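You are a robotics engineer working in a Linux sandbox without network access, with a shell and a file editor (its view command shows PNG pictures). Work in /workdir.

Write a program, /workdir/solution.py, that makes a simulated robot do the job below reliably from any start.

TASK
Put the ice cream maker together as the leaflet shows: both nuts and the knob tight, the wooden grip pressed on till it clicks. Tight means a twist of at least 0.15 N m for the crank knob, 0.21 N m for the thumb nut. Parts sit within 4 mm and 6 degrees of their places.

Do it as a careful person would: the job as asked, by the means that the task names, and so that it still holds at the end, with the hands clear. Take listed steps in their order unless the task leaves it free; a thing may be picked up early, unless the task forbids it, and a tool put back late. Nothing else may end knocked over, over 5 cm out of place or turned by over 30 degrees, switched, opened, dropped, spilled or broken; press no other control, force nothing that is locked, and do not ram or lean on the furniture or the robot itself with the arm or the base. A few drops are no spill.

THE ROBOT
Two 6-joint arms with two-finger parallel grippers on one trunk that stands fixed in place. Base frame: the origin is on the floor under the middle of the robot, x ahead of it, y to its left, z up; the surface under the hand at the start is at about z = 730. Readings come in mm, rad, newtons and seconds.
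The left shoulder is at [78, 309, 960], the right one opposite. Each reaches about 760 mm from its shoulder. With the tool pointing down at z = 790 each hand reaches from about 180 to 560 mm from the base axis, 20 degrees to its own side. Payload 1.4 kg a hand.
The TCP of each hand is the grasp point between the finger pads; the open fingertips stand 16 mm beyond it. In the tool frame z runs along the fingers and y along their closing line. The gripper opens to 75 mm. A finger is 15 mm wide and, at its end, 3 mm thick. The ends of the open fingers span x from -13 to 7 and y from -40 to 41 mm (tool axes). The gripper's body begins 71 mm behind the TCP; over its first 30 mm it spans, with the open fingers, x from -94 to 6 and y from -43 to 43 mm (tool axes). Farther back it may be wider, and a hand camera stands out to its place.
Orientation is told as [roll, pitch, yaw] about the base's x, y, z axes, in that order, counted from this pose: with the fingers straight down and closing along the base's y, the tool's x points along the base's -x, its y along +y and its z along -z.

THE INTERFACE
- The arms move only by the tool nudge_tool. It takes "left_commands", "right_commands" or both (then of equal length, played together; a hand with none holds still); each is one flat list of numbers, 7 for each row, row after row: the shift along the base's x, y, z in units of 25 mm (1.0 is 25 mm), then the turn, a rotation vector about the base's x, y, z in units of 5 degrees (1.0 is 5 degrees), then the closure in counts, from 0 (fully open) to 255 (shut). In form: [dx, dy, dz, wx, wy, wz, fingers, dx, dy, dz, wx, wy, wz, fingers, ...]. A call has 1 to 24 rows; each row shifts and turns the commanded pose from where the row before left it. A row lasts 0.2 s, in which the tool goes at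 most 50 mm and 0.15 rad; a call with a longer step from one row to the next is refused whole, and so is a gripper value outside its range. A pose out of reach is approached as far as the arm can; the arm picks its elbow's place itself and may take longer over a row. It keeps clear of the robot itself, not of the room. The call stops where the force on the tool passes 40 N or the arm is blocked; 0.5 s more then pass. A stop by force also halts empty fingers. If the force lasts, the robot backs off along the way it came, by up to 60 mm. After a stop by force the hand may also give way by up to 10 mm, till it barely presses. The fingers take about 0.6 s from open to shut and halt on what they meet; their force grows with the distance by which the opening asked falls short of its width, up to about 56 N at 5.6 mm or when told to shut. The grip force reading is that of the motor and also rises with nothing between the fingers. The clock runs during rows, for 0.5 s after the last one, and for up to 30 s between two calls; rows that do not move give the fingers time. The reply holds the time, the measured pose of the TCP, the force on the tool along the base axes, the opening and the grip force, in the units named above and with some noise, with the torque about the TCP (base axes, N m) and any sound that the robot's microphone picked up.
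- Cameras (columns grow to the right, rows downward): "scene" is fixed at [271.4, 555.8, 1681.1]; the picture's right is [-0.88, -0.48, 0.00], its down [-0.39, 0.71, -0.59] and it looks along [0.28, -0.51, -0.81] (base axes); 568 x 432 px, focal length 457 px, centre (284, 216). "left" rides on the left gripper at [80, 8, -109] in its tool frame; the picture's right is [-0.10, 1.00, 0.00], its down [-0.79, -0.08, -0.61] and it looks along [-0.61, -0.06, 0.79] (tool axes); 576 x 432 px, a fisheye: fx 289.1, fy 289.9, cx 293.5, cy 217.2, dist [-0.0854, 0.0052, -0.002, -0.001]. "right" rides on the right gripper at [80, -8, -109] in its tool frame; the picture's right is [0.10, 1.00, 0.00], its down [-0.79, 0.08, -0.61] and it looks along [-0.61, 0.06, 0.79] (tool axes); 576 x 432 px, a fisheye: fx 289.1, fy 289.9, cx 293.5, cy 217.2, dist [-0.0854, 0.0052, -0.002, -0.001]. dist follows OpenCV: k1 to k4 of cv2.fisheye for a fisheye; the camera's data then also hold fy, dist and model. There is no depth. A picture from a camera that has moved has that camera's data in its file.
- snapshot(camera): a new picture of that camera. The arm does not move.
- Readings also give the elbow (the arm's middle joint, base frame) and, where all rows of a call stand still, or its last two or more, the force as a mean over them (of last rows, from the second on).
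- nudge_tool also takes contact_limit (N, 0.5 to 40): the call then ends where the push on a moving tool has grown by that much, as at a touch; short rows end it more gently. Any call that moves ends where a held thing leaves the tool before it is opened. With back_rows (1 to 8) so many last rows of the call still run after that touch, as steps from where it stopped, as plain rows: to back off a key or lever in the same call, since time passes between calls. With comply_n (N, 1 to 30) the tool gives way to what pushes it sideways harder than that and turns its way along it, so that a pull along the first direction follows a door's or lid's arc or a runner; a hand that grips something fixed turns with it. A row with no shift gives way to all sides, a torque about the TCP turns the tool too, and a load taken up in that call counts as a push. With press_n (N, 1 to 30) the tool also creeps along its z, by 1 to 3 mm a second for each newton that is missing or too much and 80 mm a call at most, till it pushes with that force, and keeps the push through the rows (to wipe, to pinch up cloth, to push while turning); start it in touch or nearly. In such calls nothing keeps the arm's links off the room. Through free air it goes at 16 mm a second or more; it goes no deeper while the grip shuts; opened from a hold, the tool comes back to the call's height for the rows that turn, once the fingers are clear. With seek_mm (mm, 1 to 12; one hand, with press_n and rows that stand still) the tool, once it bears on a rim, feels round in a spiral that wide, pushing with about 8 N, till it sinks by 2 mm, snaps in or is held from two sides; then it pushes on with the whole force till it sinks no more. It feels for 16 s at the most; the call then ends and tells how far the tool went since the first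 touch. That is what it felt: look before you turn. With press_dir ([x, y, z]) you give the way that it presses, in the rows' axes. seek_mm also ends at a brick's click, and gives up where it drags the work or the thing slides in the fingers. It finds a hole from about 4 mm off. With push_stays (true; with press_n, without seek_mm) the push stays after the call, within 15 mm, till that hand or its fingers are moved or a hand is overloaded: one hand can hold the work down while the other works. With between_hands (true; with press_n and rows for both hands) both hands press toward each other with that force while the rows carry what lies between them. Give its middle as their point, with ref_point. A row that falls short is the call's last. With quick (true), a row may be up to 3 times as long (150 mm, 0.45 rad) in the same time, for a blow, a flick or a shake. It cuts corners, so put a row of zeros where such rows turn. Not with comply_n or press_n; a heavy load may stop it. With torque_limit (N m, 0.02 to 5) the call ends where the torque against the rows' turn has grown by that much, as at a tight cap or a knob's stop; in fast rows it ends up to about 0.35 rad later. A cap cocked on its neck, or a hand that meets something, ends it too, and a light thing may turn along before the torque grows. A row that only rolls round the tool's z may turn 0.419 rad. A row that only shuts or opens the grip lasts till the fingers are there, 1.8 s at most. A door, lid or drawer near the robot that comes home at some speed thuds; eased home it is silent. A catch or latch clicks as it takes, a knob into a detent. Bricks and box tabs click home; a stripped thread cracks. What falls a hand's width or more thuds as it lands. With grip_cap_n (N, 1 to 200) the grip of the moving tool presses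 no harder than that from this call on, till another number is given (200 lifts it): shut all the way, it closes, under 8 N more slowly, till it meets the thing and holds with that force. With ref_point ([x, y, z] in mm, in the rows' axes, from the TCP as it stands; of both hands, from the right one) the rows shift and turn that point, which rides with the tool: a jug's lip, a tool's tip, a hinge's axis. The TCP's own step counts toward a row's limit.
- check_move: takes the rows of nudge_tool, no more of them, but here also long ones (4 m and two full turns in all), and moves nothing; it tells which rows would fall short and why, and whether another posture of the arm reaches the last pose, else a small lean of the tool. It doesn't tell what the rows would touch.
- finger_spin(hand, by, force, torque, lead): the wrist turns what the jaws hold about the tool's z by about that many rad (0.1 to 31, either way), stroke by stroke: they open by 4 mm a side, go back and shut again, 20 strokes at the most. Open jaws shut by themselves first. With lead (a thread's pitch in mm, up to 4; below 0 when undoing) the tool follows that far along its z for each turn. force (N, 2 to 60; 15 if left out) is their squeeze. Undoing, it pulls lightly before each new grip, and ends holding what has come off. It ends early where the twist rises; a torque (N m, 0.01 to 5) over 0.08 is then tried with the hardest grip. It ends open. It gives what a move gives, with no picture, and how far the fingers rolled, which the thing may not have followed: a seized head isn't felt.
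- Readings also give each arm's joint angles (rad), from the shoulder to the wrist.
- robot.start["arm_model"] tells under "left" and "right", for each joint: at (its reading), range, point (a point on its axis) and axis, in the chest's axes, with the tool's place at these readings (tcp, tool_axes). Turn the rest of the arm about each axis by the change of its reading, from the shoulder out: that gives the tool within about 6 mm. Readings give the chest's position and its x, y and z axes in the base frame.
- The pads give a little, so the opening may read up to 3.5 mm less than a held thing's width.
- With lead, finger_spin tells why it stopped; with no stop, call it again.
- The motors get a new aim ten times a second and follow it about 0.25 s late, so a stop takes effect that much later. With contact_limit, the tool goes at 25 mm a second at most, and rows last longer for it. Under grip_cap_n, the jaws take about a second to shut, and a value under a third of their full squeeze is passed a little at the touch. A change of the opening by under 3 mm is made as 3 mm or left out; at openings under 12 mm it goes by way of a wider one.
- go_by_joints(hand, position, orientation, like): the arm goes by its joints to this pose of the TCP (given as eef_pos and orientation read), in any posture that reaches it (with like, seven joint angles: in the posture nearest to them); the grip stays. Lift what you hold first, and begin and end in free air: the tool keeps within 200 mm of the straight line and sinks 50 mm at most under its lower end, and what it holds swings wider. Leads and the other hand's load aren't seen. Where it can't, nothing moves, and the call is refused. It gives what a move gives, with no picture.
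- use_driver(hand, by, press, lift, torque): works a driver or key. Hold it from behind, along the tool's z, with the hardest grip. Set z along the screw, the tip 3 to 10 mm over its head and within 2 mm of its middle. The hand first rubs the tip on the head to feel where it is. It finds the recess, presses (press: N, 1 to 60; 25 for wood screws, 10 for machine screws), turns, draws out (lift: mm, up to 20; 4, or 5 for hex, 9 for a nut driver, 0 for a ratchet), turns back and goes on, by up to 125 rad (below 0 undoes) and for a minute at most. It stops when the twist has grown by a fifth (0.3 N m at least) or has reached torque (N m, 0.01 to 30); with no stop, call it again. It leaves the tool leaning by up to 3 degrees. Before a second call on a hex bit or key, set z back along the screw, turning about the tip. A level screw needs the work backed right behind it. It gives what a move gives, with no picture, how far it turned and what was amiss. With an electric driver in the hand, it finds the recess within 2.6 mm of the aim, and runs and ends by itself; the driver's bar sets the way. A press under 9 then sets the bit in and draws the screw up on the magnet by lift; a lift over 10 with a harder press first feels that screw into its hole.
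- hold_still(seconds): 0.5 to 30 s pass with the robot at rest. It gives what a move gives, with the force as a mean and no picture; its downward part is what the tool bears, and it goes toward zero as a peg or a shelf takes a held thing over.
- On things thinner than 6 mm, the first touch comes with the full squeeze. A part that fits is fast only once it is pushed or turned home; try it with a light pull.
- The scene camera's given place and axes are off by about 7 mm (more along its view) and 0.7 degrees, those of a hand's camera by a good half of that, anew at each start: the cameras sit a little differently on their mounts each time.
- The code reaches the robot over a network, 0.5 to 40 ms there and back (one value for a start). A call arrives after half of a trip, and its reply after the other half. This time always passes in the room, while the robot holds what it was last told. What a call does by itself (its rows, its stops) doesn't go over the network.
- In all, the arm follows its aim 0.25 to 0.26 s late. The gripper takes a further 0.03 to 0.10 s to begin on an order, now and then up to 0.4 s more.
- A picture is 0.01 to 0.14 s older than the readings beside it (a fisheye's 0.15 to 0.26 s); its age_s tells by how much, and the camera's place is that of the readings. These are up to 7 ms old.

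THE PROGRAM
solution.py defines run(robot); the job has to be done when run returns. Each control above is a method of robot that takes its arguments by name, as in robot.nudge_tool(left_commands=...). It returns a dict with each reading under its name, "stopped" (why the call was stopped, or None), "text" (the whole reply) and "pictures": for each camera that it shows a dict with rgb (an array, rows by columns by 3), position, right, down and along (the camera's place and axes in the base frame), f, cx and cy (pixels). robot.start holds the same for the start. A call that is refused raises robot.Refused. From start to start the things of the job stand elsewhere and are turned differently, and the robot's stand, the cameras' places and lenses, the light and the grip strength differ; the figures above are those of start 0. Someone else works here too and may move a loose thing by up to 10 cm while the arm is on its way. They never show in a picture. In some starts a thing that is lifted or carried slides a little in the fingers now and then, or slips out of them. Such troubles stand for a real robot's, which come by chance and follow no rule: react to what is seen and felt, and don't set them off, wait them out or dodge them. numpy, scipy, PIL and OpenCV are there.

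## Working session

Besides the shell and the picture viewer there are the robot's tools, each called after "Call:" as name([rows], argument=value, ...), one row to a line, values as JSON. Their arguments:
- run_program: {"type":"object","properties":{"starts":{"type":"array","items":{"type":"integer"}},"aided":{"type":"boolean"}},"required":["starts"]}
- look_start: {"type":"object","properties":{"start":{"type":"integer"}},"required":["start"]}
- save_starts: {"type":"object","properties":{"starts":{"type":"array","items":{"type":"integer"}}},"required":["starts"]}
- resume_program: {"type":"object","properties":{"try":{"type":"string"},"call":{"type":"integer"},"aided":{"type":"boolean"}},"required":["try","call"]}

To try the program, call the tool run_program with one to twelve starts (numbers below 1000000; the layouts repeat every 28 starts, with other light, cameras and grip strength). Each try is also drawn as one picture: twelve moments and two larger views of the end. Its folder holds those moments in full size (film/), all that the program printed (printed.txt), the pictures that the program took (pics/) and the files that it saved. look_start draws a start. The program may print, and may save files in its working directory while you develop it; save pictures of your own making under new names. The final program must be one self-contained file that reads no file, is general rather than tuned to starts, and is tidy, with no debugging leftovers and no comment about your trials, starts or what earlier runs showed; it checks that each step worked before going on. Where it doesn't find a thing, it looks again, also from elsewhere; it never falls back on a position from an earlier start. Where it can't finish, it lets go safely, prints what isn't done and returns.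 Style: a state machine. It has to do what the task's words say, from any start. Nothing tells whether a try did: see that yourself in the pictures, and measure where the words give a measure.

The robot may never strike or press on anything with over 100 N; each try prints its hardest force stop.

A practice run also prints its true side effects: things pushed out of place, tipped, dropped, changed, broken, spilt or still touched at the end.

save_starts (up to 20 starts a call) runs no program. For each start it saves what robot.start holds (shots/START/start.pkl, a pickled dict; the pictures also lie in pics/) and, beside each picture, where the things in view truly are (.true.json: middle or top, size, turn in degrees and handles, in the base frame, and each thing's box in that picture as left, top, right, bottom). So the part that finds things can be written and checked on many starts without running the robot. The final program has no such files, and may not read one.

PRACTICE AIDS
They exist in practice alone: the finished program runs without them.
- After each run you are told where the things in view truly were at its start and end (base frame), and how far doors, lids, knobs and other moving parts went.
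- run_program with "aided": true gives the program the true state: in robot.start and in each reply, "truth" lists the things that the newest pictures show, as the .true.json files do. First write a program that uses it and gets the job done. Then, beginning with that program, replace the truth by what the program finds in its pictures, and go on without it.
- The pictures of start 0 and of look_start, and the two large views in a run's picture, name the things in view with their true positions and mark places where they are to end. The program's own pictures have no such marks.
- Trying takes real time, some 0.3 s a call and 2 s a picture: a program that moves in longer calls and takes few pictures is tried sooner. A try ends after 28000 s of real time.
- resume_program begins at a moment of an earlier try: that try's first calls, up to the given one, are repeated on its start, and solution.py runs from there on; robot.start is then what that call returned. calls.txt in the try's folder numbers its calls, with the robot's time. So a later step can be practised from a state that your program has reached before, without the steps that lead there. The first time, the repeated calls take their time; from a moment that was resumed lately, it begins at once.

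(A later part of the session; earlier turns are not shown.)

```bash
cd /workdir && wc -l dev/src/*.py && cat dev/ed.py && cat dev/b.sh && cat dev/src/70_world.py dev/src/72_handling.py
```

```text
   243 dev/src/10_geometry.py
   103 dev/src/20_meshes.py
    96 dev/src/25_shapes.py
   109 dev/src/30_pictures.py
   119 dev/src/40_fitting.py
   121 dev/src/50_calibration.py
   103 dev/src/55_finding.py
   191 dev/src/60_arms.py
   274 dev/src/70_world.py
   128 dev/src/72_handling.py
   285 dev/src/75_plans.py
   139 dev/src/78_seeing.py
   491 dev/src/80_skills.py
   205 dev/src/90_job.py
  2607 total
import glob
def _f(f): return glob.glob(f'/workdir/dev/src/{f}*')[0] if f[0].isdigit() else '/workdir/dev/'+f
def sub(f,a,b):
    f=_f(f); s=open(f).read(); assert s.count(a)==1,(f,s.count(a),a); open(f,'w').write(s.replace(a,b))
def cut(f,a,b,new):
    f=_f(f); s=open(f).read(); assert s.count(a)==1,(f,s.count(a),a); i=s.index(a); j=s.index(b,i+1) if b else len(s); open(f,'w').write(s[:i]+new+s[j:])
#!/bin/bash
cd /workdir; cat dev/src/*.py dev/wrap.py "$@" > solution.py; python3 -m py_compile solution.py && wc -l solution.py


# ------------------------------------------------------------------- world

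@dataclass(eq=False)
class Part:
    """A part and its pose in the frame of its carrier: a hand, another part or none.

    It is unsure till a close look has shown which way up it lies. Its false_finds
    are places at which such a look has not shown it.
    """
    shape: Shape
    local: np.ndarray
    carrier: object = None
    fitted: bool = False
    lost: bool = False
    unsure: bool = False
    false_finds: list = field(default_factory=list)

    @property
    def pose(self):
        return self.local if self.carrier is None else self.carrier.pose @ self.local

    def put(self, T, carrier):
        self.carrier = carrier
        self.local = T if carrier is None else inverse(carrier.pose) @ T

    @property
    def skin(self):
        return apply(self.pose, self.shape.mesh.skin(4))

    @property
    def middle(self):
        return apply(self.pose, self.shape.middle)

    @property
    def stance(self):
        return stance_of(self.shape, self.pose)

    @property
    def has_fallen(self):
        return self.stance is not self.shape


def balls(points, radius):
    return np.column_stack([points, np.full(len(points), radius)])


@lru_cache(None)
def hand_balls(opening):
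    """The hand, its camera and its wrist as balls in the tool frame."""
    return np.vstack([balls(fingers(opening).skin(6), 4), balls(PALM.skin(14), 10),
                      [(80, 0, -112, 30), (45, 0, -110, 25), (15, 0, -100, 25), (-44, 0, -166, 48)]])


def arm_balls(arm, q, on_hand):
    """The arm at these angles as balls, with those that its hand bears."""
    T, points, _ = chain(arm.side, q)
    links = np.vstack([np.linspace(points[2], points[3], 5), points[3:5].mean(0)])
    links = apply(arm.rig.stand, np.vstack([apply(T, on_hand[:, :3]), links]))
    return np.column_stack([links, np.r_[on_hand[:, 3], [48] * 6]])


SHELL = unit(np.array([way for way in itertools.product((-1.0, 0, 1), repeat=3) if any(way)]))


def skin_of(body):
    """Points on the surface of these balls."""
    big = body[body[:, 3] > 10]
    return np.vstack([body[:, :3], (big[:, None, :3] + big[:, None, 3:] * SHELL).reshape(-1, 3)])


def arm_skin(arm, q):
    upper_arm = balls(apply(arm.rig.stand, np.linspace(*chain(arm.side, q)[1][1:3], 5)), 48)
    return skin_of(np.vstack([upper_arm, arm_balls(arm, q, hand_balls(round(arm.opening)))]))


class Space:
    """The room that one arm has to move in, with its fingers and its load."""

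    def __init__(self, arm, points, opening, load=None):
        self.arm, self.tree = arm, cKDTree(points, balanced_tree=False)
        self.on_hand = hand_balls(round(opening))
        if load is not None:
            self.on_hand = np.vstack([self.on_hand, balls(apply(load.local, load.shape.mesh.skin(9)), 4)])

    def clearance(self, q):
        """The gap to the nearest thing. Fingers and load may come down to the table.

        The robot keeps clear of its own body by what its motors read, so that gap counts too.
        """
        arm = self.arm
        body = arm_balls(arm, q, self.on_hand)
        gaps = body[:, 2] - TABLE
        gaps[(body[:, 3] < 5) & (gaps > 2)] += 20
        to_body = body_gaps(apply(inverse(arm.rig.stand), body[:, :3]))
        if (to_body - body[:, 3]).min() < 60:
            as_read = arm_balls(arm, arm.motors_for(q), self.on_hand)[:, :3]
            to_body = np.minimum(to_body + 5, body_gaps(apply(inverse(arm.rig.stand), as_read)))
        gaps = np.minimum(gaps, to_body)
        for chosen, reach in ((body[:, 3] <= 10, 42), (body[:, 3] > 10, 80)):
            distances = self.tree.query(body[chosen, :3], distance_upper_bound=reach)[0]
            gaps[chosen] = np.minimum(gaps[chosen], distances)
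        return min((gaps - body[:, 3]).min(), 32)

    def station(self, choices):
        """Of these rows of tool poses, the one that suits the arm best: its cost and its index."""
        ranked, best = [], (np.inf, None)
        for index, poses in enumerate(choices):
            angles = list(itertools.takewhile(lambda q: q is not None, (
                self.arm.angles_for(T, 2 * DEG) for T in poses)))
            if len(angles) == len(poses):
                tight = max(0, 1 - min(map(self.arm.leeway, angles)) / (14 * DEG))
                ranked.append((2 * tight ** 2 + 0.2 * angles[0][5] ** 2, index, angles))
        for cost, index, angles in sorted(ranked):
            if cost >= best[0]:
                break
            gap = min(map(self.clearance, angles))
            if gap > 0:
                best = min(best, (cost + 3 * max(0, 1 - gap / 15) ** 2, index))
        return best

    def lowest(self, q):
        return apply(self.arm.pose_at(q), self.on_hand[:, :3])[:, 2].min()

    def vias(self, start, goal, count=160):
        """Joint angles strewn above and around the direct way."""
        arm, chance = self.arm, np.random.default_rng(0)
        low, high = sorted(arm.pose_at(q)[2, 3] for q in (start, goal))
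        for size in np.linspace(0, 1, count) ** 1.5:
            T = arm.pose_at(start + np.clip(chance.uniform(-0.5, 1.5), 0, 1) * (goal - start))
            shift = chance.normal(0, 130 * size, 3)
            shift[2] = chance.uniform(low, max(high + 60, TABLE + 400)) - T[2, 3]
            via = arm.angles_for(arm.within_reach(moved(T, shift)))
            if via is not None:
                yield via

    def path(self, goal, dread):
        """The joint angles that lead to the goal at the least cost, clear of everything.

        The cost is the way's length, weighted by the function dread of the tool's place.
        The gap to other things may be narrow at the two ends only.
        """
        ends, vias = [self.arm.joints, goal], list(self.vias(self.arm.joints, goal))
        places, gaps = np.array([self.arm.pose_at(q)[:3, 3] for q in ends]), vec(*map(self.clearance, ends))
        floor = min(TABLE + 40, *[self.lowest(q) - 3 for q in ends])

        def is_free(q):
            needed = min(margin, *gaps - 3 + margin / 120 * length(places - self.arm.pose_at(q)[:3, 3]))
            return self.clearance(q) >= needed and self.lowest(q) > floor

        @lru_cache(None)
        def is_open(a, b, margin):
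            count = int(spans[a, b] / 20) + 1
            shares = (np.random.default_rng(0).permutation(count) + 0.5) / count
            return all(is_free(nodes[a] + share * (nodes[b] - nodes[a])) for share in shares)

        for margin in (24, 15, 7):
            nodes = np.array([*ends, *filter(is_free, vias)])
            spans = abs(nodes[:, None] - nodes) @ vec(500, 500, 450, 280, 200, 130)
            points = np.array([self.arm.pose_at(q)[:3, 3] for q in nodes])
            dreads = sum(dread(points[:, None] * share + points * (1 - share)) for share in (0.2, 0.5, 0.8))
            costs = (80 + spans) * dreads
            for _ in range(1500):
                before, route = dijkstra(costs, indices=1, return_predecessors=True)[1], [0]
                while route[-1] > 1 or route == [0]:
                    route.append(before[route[-1]])
                if route[-1] < 0:
                    break
                shut = next((leg for leg in zip(route, route[1:]) if not is_open(*sorted(leg), margin)), None)
                if shut is None:
                    return nodes[route[1:]]
                costs[shut] = costs[shut[::-1]] = np.inf
        raise Setback(f"the {self.arm.name} arm finds no free way")


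class World:
    """What is known of the table, the parts and the other things in the room."""

    def __init__(self, rig):
        self.rig, self.parts = rig, []
        self.table, self.clutter = None, np.zeros((0, 3))

    def part(self, shape):
        return next(part for part in self.parts if part.shape is shape)

    def load_of(self, arm):
        return next((part for part in self.parts if part.carrier is arm), None)

    def scenery(self, *but):
        gone = [*but, *(self.assembly() if self.part(TUB).lost else [])]
        return [(part.shape.mesh, part.pose) for part in self.parts if part not in gone and not part.lost]

    def loose(self):
        return [part for part in self.parts if part.carrier is None and part.shape is not TUB]

    def assembly(self):
        return [part for part in self.parts if part.carrier is self.part(TUB) or part.shape is TUB]

    def without(self, parts):
        """The world as it would be without these parts."""
        world, parts = copy(self), list(parts)
        world.parts = [part for part in self.parts if part not in parts]
        return world

    def obstacles(self, *but):
        points = [part.skin for part in self.parts if part not in but]
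        return np.vstack([*points, skin_of(balls(self.clutter, 35))])

    def space(self, arm, opening, but=(), more=()):
        """The room for this arm and its load among the things, and among more points."""
        load = self.load_of(arm)
        return Space(arm, np.vstack([self.obstacles(load, *but), *more]), opening, None if load in but else load)

    def on_table(self, points):
        """How far these points lie within the table's edge."""
        inside = TABLE_TOP.mesh.vertices.max(0) - abs(apply(inverse(self.table), points))
        return inside[..., :2].min(-1)

    def peril(self, points):
        """How bad it would be to lose a thing at these points: worse from high up and near the table's edge."""
        return 1 + (points[..., 2] - TABLE) / 40 * np.interp(self.on_table(points), (0, 200), (3, 1))

    def level(self, plane, pictures):
        """Changes the base frame so that this pose's plane becomes the table top."""
        change = upright((*plane[:2, 3], TABLE), yaw_of(plane)) @ inverse(plane)
        self.rig.stand = change @ self.rig.stand
        self.table, self.clutter = change @ self.table, apply(change, self.clutter)
        for picture in pictures:
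            picture.tool, picture.camera = change @ picture.tool, change @ picture.camera
        for part in self.parts:
            part.local = change @ part.local

    def find_table(self, pictures):
        _, T = next(Overview(pictures, [], (-150, -900), (1400, 1100), 8).candidates(TABLE_TOP, 1))
        result = fit(TABLE_TOP.mesh, T, spread(6, 6, 1, 0.7), pictures)
        if result.support < 0.25:
            raise Setback("the table is not found")
        self.table = result.pose
        self.level(self.table, pictures)

    def miss_parts(self, pictures):
        """Notes which things on the table are no longer where they were."""
        for part in self.parts:
            if part.carrier is None and not part.lost:
                scenery = self.scenery(part)
                views = views_of(part.shape, part.pose, pictures, scenery, 6)
                result = fit(part.shape.mesh, part.pose, spread(3, 2, 0.3, 3), views, scenery)
                part.lost = len(views) > 2 and result.support < 0.25

    def find_parts(self, pictures, after_fall=False):
        """Seeks the lost parts on the table."""
        corners = apply(self.table, TABLE_TOP.mesh.vertices)[:, :2]
        overview = Overview(pictures, self.scenery(), np.maximum(corners.min(0), (100, -750)),
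                            np.minimum(corners.max(0), (950, 850)))
        for part in filter(lambda part: part.lost, self.parts):
            shape, taken = part.shape, [T[:3, 3] for _, T in self.scenery()] + part.false_finds
            T = overview.find(shape.stances if after_fall else [shape], self.scenery(), taken)
            if T is not None and shape is TUB:
                T = max(turns(T, TUB.period), key=lambda T: T[:3, 0] @ part.pose[:3, 0])
            if T is not None:
                part.put(T, None)
                part.lost, part.unsure = False, after_fall and bool(shape.falls)

    def level_on_parts(self, pictures):
        """Takes the plane that the parts stand on for the table top."""
        found = [part for part in self.parts if not part.lost]
        feet = np.array([(part.pose @ inverse(part.shape.rest))[:3, 3] for part in found])
        middle = feet.mean(0)
        level, height = (feet - middle)[:, :2], (feet - middle)[:, 2]
        slope = np.linalg.solve(level.T @ level + 200 ** 2 * np.eye(2), level.T @ height)
        self.level(pose(middle, rot((slope[1], -slope[0], 0))), pictures)
        over = self.clutter[(self.clutter[:, 2] > TABLE + 15) & (length(self.clutter - middle) < 1200)]
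        self.clutter = over[cKDTree(np.vstack([part.skin for part in found])).query(over)[0] > 25]


# ---------------------------------------------------------------- handling

FINGERTIP = FINGER_SECTIONS[0][0]


@dataclass(eq=False)
class Grasp:
    """A pose of the tool in a part's frame, and the part's width there. A spare one is for the table only."""
    tool: np.ndarray
    width: float
    cost: float = 0.0
    spare: bool = False

    @property
    def opening(self):
        return min(self.width + 28, 75)


def pinch(point, depth, yaw, lean):
    """The tool's pose with its fingertips this far past the point."""
    return pose(point, tool_axes(yaw * DEG, lean * DEG)) @ pose((0, 0, depth - FINGERTIP))


def pinches(width, point, depth, leans, yaws=(0,), frame=pose(), spare=False):
    """Grasps at a point with each of these leans and yaws, the first ones at the least cost."""
    return [Grasp(frame @ pinch(point, depth - abs(lean) / 20, yaw, lean), width,
                  2 * spare + rank / 5 + abs(wrap(yaw, 180)) / 100, spare or lean < -15)
            for rank, lean in enumerate(leans) for yaw in yaws]


def above(tool, height):
    """The tool's pose this much higher: straight up, or back along the fingers if they lean backward."""
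    return tool @ pose(height / tool[2, 2] * UP) if 0.25 < tool[2, 0] < 0.75 else raised(tool, height)


@dataclass(eq=False)
class Handling:
    """How a shape is taken, and where it goes.

    The grasps hold after each turn by grasp_period too. The seat is a place in the host's
    frame, and the part fits there after each turn by seat_period. It goes down to it by
    travel, from as far aside as catch and as far askew as spin. A light push leaves it at
    stop over the seat, give or take slack. A threaded part is then screwed on till it
    bears the twist, in N m. A part with a drop gets no push, and slides that last bit by itself.
    A fallen part is taken across its waist, a width and a point, and tipped up by tipping.
    The grip's force and the part's weight are in N.
    """
    grasps: list
    grasp_period: float
    force: float
    host: Shape
    seat: tuple
    seat_period: float
    travel: float
    catch: float
    spin: float = 0.0
    stop: float = 0.0
    slack: float = 4.0
    drop: float = 0.0
    twist: float = 0.0
    lift: float = 45.0
    weight: float = 0.0
    waist: tuple = None
    tipping: float = 75 * DEG


HANDLING = {
    CAN: Handling(
        [grasp for y in (49, -49) for grasp in pinches(3, (0, y, 131), 9, (20, 30, 10, 45, 0, 60))],
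        0, force=60, host=TUB, seat=(0, 0, 12), seat_period=0, travel=140, catch=3, weight=2.3,
        tipping=90 * DEG),
    DASHER: Handling(
        pinches(13.6, (0, 0, 178), 12, (30, 20, 45, 60, 75, -30)),
        0, force=50, host=CAN, seat=(0, 0, 4), seat_period=0, travel=141, catch=2, slack=2.5, lift=70,
        weight=1.7, waist=(13.6, (0, 0, 160)), tipping=90 * DEG),
    LID: Handling(
        pinches(32, (0, 0, 21), 7, (20, 30, 10, 40, 0, -20, -33)),
        0, force=50, host=CAN, seat=(0, 0, 137), seat_period=0, travel=91, catch=1.4,
        slack=5.5, drop=3.3, weight=0.8),
    FRAME: Handling(
        pinches(35.8, (0, 0, 18), 7, (20, 10, 30, 0, 40, -30), (0, 18, -18, 36, -36)),
        np.pi, force=55, host=TUB, seat=(0, 0, 181), seat_period=np.pi, travel=59, catch=1.4,
        spin=0.6 * DEG, weight=3.2),
    NUT: Handling(
        pinches(27.7, (0, 0, 9.5), 6, (0, 10, 20, 30, 40, -20, -33)),
        0, force=35, host=TUB, seat=(STUD_X, 0, 190.4), seat_period=0, travel=10.6, catch=1.3,
        stop=8.2, slack=1.2, twist=0.21, waist=(27.7, (0, 0, 9.6))),
    BUSHING: Handling(
        pinches(30, (0, 0, 6), 4, (10, 20, 0, 30, 40, -20, -33)),
        0, force=35, host=DASHER, seat=(0, 0, 192.7), seat_period=0, travel=31.3, catch=1,
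        waist=(30, (0, 0, 4.5))),
    CRANK: Handling(
        pinches(22.9, (0, 0, 7), 5, (10, 20, 0, 27), (0, 180))
        + pinches(22.9, (0, 0, 7), 5, (40, -30), (0, 180), spare=True)
        + pinches(7.8, (CRANK_PIN_X, 0, 24), 9, (20, 40, -30), range(0, 360, 30), spare=True),
        2 * np.pi, force=50, host=DASHER, seat=(0, 0, 202.4), seat_period=np.pi / 2, travel=21.6, catch=1.3,
        spin=6 * DEG, lift=55, weight=0.7, waist=(7.8, (CRANK_PIN_X, 0, 26))),
    KNOB: Handling(
        pinches(23.6, (0, 0, 8.5), 6.5, (0, 10, 20, 30, 40, -20, -33)),
        0, force=35, host=DASHER, seat=(0, 0, 213.4), seat_period=0, travel=10.6, catch=1.2,
        stop=8.2, slack=1.2, twist=0.15, waist=(23.6, (0, 0, 7.5))),
    GRIP: Handling(
        pinches(22, (-2, 0, 12), 8, (0, -10, 10, 25, 40, -30), (0, 180), inverse(GRIP.rest))
        + pinches(52, (0, 0, 11), 8, (20, 30, 40, -30), (90, -90), inverse(GRIP.rest), spare=True),
        2 * np.pi, force=45, host=CRANK, seat=(CRANK_PIN_X, 0, 8.7), seat_period=0, travel=26.8, catch=1.8,
        stop=2, slack=6),
}
TUB_GRASPS = [Grasp(turned @ pose((0, 87.7, 149.3), rot_x(-3.8 * DEG)) @ pinch((0, 0, 0), 20 + lean / 6, yaw, lean),
                    11.6, lean / 40)
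              for lean in (0, 15, 30, 45, 60) for yaw in (0, 180) for turned in turns(pose(), 20 * DEG)]
TIPPING_LEANS, PLAIN_LEANS = ((0, -35), (180, 40)), ((0, 0), (180, 0), (0, 25), (180, 20))
PITCH, PIN_DEPTH = 1.25, 10
DROOP = pose((-0.9, 0, 2.5), rot_y(10 * DEG))
PIN_GRASPS = [pinch((0, 0, 0), PIN_DEPTH, 180 + yaw, lean) for yaw in range(-60, 61, 10) for lean in (90, 82)]
HEAD_PUSHES = [[turned @ pinch((0, 0, 52), 0, 0, lean) for turned in turns(pose(), 0)] for lean in (0, 10, 20, 30)]


@lru_cache(None)
def grasps_across(shape, stance, leans):
    """Grasps on a fallen part, as deep as the table lets them be. Each lean is a yaw from its top, and a lean."""
    if HANDLING[shape].waist is None:
        return HANDLING[shape].grasps
    width, point = HANDLING[shape].waist
    tools = [pinch(apply(stance.rest, point), 12 if shape is DASHER else 5, *lean) for lean in leans]
    rises = [max(0, 2 - apply(tool, fingers(round(width)).vertices)[:, 2].min()) for tool in tools]
    return [Grasp(inverse(stance.rest) @ raised(tool, rise), width) for tool, rise in zip(tools, rises)]
```

```bash
cd /workdir && cat dev/src/75_plans.py
```

```text
# ------------------------------------------------------------------- plans

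@dataclass
class Transfer:
    """An arm takes a part with the tool at pick, and lets go of it with the tool at drop."""
    part: Part
    arm: Arm
    grasp: Grasp
    pick: np.ndarray
    drop: np.ndarray
    seats: bool = False

    def __post_init__(self):
        self.end = self.drop @ inverse(self.pick) @ self.part.pose


@dataclass
class Site:
    """A pose of the tub at which the arm can screw on the nuts and the knob."""
    arm: Arm
    pose: np.ndarray
    reached: bool = False


def seats_of(world, part, site):
    """The places where the part belongs. The crank is to point at the hand that will hold it."""
    handling = HANDLING[part.shape]
    host = world.part(handling.host).pose
    if part.shape is NUT:
        seats = [levelled(turned @ pose(handling.seat)) for turned in turns(host, np.pi)]
        others = [other for other in world.assembly() if other.shape is NUT and other is not part]
        return [seat for seat in seats if all(apart(seat, other.pose) > 50 for other in others)]
    seat = levelled(host @ pose(handling.seat))
    if part.shape is CRANK:
        wanted = bearing(arm_base(-site.arm.side) - seat[:3, 3])
        return [upright(seat[:3, 3], wanted + wrap(yaw_of(seat) - wanted, handling.seat_period))]
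    return [seat]


def table_stations(arm, handling, tool):
    return [above(tool, handling.lift), above(tool, 4)]


def seat_stations(arm, handling, tool):
    low = raised(tool, handling.stop + 1)
    poses = [raised(tool, handling.travel + 4), raised(low, 3), arm.within_reach(raised(tool, handling.travel + 25))]
    if handling.twist:
        poses += [spun(low, low[:3, 3], -angle * DEG) for angle in (45, 90, 135)]
    return poses


def holds(world, part, poses, stations, among, narrower=0):
    """For each (arm, grasp) that suits the part in one of these poses: the cost and the tool's pose."""
    handling, found = HANDLING[part.shape], {}
    space = lru_cache(None)(lambda arm, opening: world.space(arm, opening, but=[part]))
    for arm, grasp in among:
        tools = [T @ grasp.tool for T in poses]
        tools = [tool for tool in tools if arm.angles_for(tool) is not None]
        if tools:
            choices = [stations(arm, handling, tool) for tool in tools]
            cost, index = space(arm, grasp.opening - narrower).station(choices)
            if index is not None:
                found[arm, grasp] = cost + grasp.cost, tools[index]
    return found


def picks_at(world, part, T, among=None):
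    handling = HANDLING[part.shape]
    among = itertools.product(world.rig.arms, handling.grasps) if among is None else among
    return holds(world, part, turns(T, handling.grasp_period), table_stations, among)


def seating_holds(part, site, arms):
    handling = HANDLING[part.shape]
    if handling.twist:
        return [(site.arm, handling.grasps[0])]
    return [(arm, grasp) for arm in arms for grasp in handling.grasps if not grasp.spare]


def seatings(world, part, site):
    """The holds with which the part can be set in its place."""
    period = 2 * np.pi if part.shape is CRANK else HANDLING[part.shape].seat_period
    poses = [turned for seat in seats_of(world, part, site) for turned in turns(seat, period)]
    return holds(world, part, poses, seat_stations, seating_holds(part, site, world.rig.arms), narrower=16)


def cheapest(part, picks, drops, seats=False):
    key = min((key for key in picks if key in drops), key=lambda key: picks[key][0] + drops[key][0], default=None)
    return key and Transfer(part, *key, picks[key][1], drops[key][1], seats)


def intrudes(points, zone, margin=28):
    """Whether a thing with these points comes near the zone."""
    return np.isfinite(zone.query(points, distance_upper_bound=margin)[0]).any(-1)


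APRON = Mesh(lathe((145, 0), (145, 10)))


def tubs_way(world, site):
    """The zone that the tub passes on its way to the site, with room for the hands there and behind it."""
    way = [between(world.part(TUB).pose, site.pose, share) for share in np.linspace(0, 1, 12)]
    aprons = [apply(T, APRON.skin(20)) for T in (site.pose, pose((100, site.pose[1, 3], TABLE)))]
    return cKDTree(np.vstack([*aprons, *[apply(T, TUB.mesh.skin(20)) for T in way]]))


def free_spots(world, part, shape, zone, arms):
    """Poses of the part, resting as this shape, on free table outside the zone and near these arms. Handiest first."""
    period = HANDLING[part.shape].grasp_period if abs(shape.rest[2, 2]) > 0.99 else 2 * np.pi
    yaws = np.arange(0, period - 0.01, 30 * DEG) if period else [yaw_of(part.pose)]
    spots = np.array([lying(shape, upright((x, y, 0), yaw))
                      for x in range(140, 680, 20) for y in range(-760, 761, 20) for yaw in yaws])
    radii = np.array([length(spots[:, :2, 3] - arm_base(arm.side)[:2]) for arm in arms]).min(0)
    keep = (radii > 200) & (radii < 680) & (world.on_table(spots[:, :3, 3]) > 35)
    keep &= body_gaps(spots[:, :3, 3] + 90 * UP) > 50
    spots, radii = spots[keep], radii[keep]
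    skin = shape.mesh.skin(12)
    points = skin[::len(skin) // 60 + 1] @ spots[:, :3, :3].transpose(0, 2, 1) + spots[:, None, :3, 3]
    gaps = cKDTree(world.obstacles(part)[::3, :2]).query(points[..., :2], distance_upper_bound=70)[0].min(1)
    edges = world.on_table(points).min(1)
    costs = (length(spots[:, :2, 3] - part.pose[:2, 3]) / 300 + np.maximum(radii - 400, 0) / 80
             + np.maximum(70 - gaps, 0) / 20 + np.maximum(70 - edges, 0) / 40)
    keep = (gaps > 28) & (edges > 20) & ~intrudes(points, zone, 50)
    return spots[keep][costs[keep].argsort()]


def plan_moving(world, part, zone, picks, wanted, stance=None):
    """The transfer by one of the picks to a free spot outside the zone, and a wanted pick from there."""
    period = HANDLING[part.shape].grasp_period or 45 * DEG

    def reaching(keys, spot):
        return [(arm, grasp) for arm, grasp in keys
                if any(arm.angles_for(turned @ grasp.tool, 2 * DEG) is not None for turned in turns(spot, period))]

    arms = {arm for arm, _ in wanted}
    spots = free_spots(world, part, stance or part.stance, zone, arms) if picks and wanted else []
    tried = (spot for spot in spots[:4000] if reaching(wanted, spot) and reaching(picks, spot))
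    for spot in itertools.islice(tried, 150):
        drops = picks_at(world, part, spot, picks)
        onward = drops and picks_at(world, part, spot, wanted)
        if onward:
            return [cheapest(part, picks, drops), cheapest(part, onward, onward)]
    return None


def plan_righting(world, part, zone):
    """The transfer that tips a fallen part towards upright, if need be after one to a better place."""
    tipping, plain = (list(itertools.product(world.rig.arms, grasps_across(part.shape, part.stance, leans)))
                      for leans in (TIPPING_LEANS, PLAIN_LEANS))
    tipped = part.shape.turned(rot_y(-HANDLING[part.shape].tipping) @ part.stance.rest[:3, :3])
    tips = picks_at(world, part, part.pose, tipping)
    return (plan_moving(world, part, zone, tips, tips, tipped)
            or plan_moving(world, part, zone, picks_at(world, part, part.pose, plain + tipping), tipping))


def plan_putting_down(world, part):
    """The transfer of a held part to a free spot nearby, or just over one if the fingers stand out below it.

    If it cannot be stood on the table as it is held, it is laid down as it hangs.
    """
    hold = part.carrier, Grasp(inverse(part.local), part.carrier.opening)
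    hanging = part.shape.turned(tool_axes(0, 15 * DEG) @ part.local[:3, :3])
    for stance, height in [*itertools.product(part.shape.stances, (0, 7)), (hanging, 0), (hanging, 15)]:
        for spot in free_spots(world, part, stance, cKDTree(world.part(TUB).skin), hold[:1])[:300]:
            for _, drop in picks_at(world, part, raised(spot, height), [hold]).values():
                return Transfer(part, *hold, part.carrier.pose, drop)
    return None


def first_step(world, site, part, plan, zone, patience=2):
    """The first transfer of the plan for a part, or one that takes a hindering part out of its way."""
    transfers = plan(world)
    if transfers or not patience:
        return transfers and transfers[0]
    transfers = plan(world.without(other for other in world.loose() if other is not part))
    if not transfers:
        return None
    needed = [skin_of(arm_balls(step.arm, step.arm.angles_for(tool), hand_balls(round(step.grasp.opening))))
              for step in transfers for tool in (step.pick, step.drop)]
    needed = cKDTree(np.vstack([*needed, apply(transfers[0].end, part.shape.mesh.skin(12))]))
    hindering = [other for other in world.loose() if other is not part and intrudes(other.skin, needed)]
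    return plan_clearing(world, site, hindering, cKDTree(np.vstack([zone.data, needed.data])), patience - 1)


def plan_clearing(world, site, parts, zone, patience=2):
    """A transfer towards taking these parts out of the zone, best to where they can be fitted from."""
    def plan(world):
        if part.has_fallen:
            return plan_righting(world, part, zone)
        picks = picks_at(world, part, part.pose)
        arms = world.rig.arms if part.shape in (CRANK, GRIP) else [site.arm]
        return (plan_moving(world, part, zone, picks, seating_holds(part, site, arms))
                or plan_moving(world, part, zone, picks, picks))

    for depth, part in itertools.product(range(patience + 1), parts):
        transfer = first_step(world, site, part, plan, zone, depth)
        if transfer:
            return transfer
    return None


def plan_fitting(world, site, part):
    """The next transfer towards fitting the part."""
    def plan(world):
        if part.has_fallen:
            return plan_righting(world, part, zone)
        picks, drops = picks_at(world, part, part.pose), seatings(world, part, site)
        direct = cheapest(part, picks, drops, seats=True)
        return [direct] if direct else plan_moving(world, part, zone, picks, drops)

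    zone = cKDTree(world.part(TUB).skin)
    return first_step(world, site, part, plan, zone)


def is_workable(world, site, leeway):
    """Whether the site's arm can turn the nuts and the knob there, and the other can reach the crank."""
    arm, centre = site.arm, site.pose[:3, 3]
    for x, height in ((0, 256), (STUD_X, 220), (-STUD_X, 220)):
        point = apply(site.pose, (x, 0, height))
        outward = bearing(point - arm_base(arm.side))
        if any(arm.angles_for(pose(point, tool_axes(outward + roll * DEG)), leeway) is None for roll in (-50, 0, 50)):
            return False
    across = bearing(centre - arm_base(-arm.side))
    holder = pose(centre + 240 * UP - 45 * heading(across), tool_axes(across, np.pi / 2))
    return world.rig.other(arm).angles_for(holder, 5 * DEG + leeway) is not None


def site_as_it_stands(world):
    """The tub's present place as a site, or None if it will not do."""
    sites = [Site(arm, world.part(TUB).pose, reached=True) for arm in world.rig.arms]
    return next((site for site in sites
                 if is_workable(world, site, 1.5 * DEG) and world.on_table(site.pose[:3, 3]) > 55), None)


def choose_site(world):
    """The place for the tub that takes the least clearing, dragging and handing over."""
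    tub, best = world.part(TUB).pose, (np.inf, None)
    skins = [part.skin[::5] for part in world.loose()]
    for arm, radius, angle in itertools.product(world.rig.arms, range(270, 350, 10), np.arange(-60, 61, 4) * DEG):
        centre = arm_base(arm.side) * (1, 1, 0) + TABLE * UP + radius * heading(angle)
        turn = wrap(angle + np.pi / 2 - yaw_of(tub), np.pi)
        site = Site(arm, upright(centre, yaw_of(tub) + turn))
        if world.on_table(centre) < 78 or not is_workable(world, site, 5 * DEG):
            continue
        way = tubs_way(world, site)
        cost = (sum(intrudes(skin, way) for skin in skins) + 5 * intrudes(world.clutter, way)
                + apart(tub, site.pose) / 120 + max(0, 110 - world.on_table(centre)) / 40
                + apart(site.pose, pose(arm_base(-arm.side))) / 100)
        best = min(best, (cost, site), key=lambda choice: choice[0])
    if best[1] is None:
        raise Setback("no place is found for the tub")
    return best[1]


def plan_drag(world, site):
    """The hold on the tub's wall that takes it farthest towards the site, in a list."""
    tub, best = world.part(TUB), (-np.inf, None)
    way = [between(tub.pose, site.pose, share) for share in np.linspace(0, 1, 9)]
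    for arm in world.rig.arms:
        at_tub = world.space(arm, TUB_GRASPS[0].opening)
        on_way = world.space(arm, TUB_GRASPS[0].width, but=world.assembly())
        for grasp in TUB_GRASPS:
            pick = tub.pose @ grasp.tool
            angles = list(itertools.takewhile(lambda q: q is not None, (
                arm.angles_for(T @ grasp.tool, 4 * DEG) for T in way)))
            leading = unit((pick - tub.pose)[:2, 3]) @ unit((site.pose - tub.pose)[:2, 3])
            bonus = 1.5 * leading - grasp.cost
            if len(angles) < 3 or len(angles) + bonus <= best[0]:
                continue
            count = len(list(itertools.takewhile(lambda q: on_way.clearance(q) > 20, angles)))
            merit = count + bonus - at_tub.station([[raised(pick, 50), pick]])[0] / 2
            if count >= 3 and merit > best[0]:
                best = merit, [Transfer(tub, arm, grasp, pick, way[count - 1] @ grasp.tool)]
    return best[1]


def plan_bringing_tub(world, site):
    """The next transfer towards having the tub at the site."""
    zone = tubs_way(world, site)
    in_the_way = [part for part in world.loose() if intrudes(part.skin, zone)]
    if in_the_way:
        return plan_clearing(world, site, in_the_way, zone)
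    return first_step(world, site, world.part(TUB), lambda world: plan_drag(world, site), zone)
```

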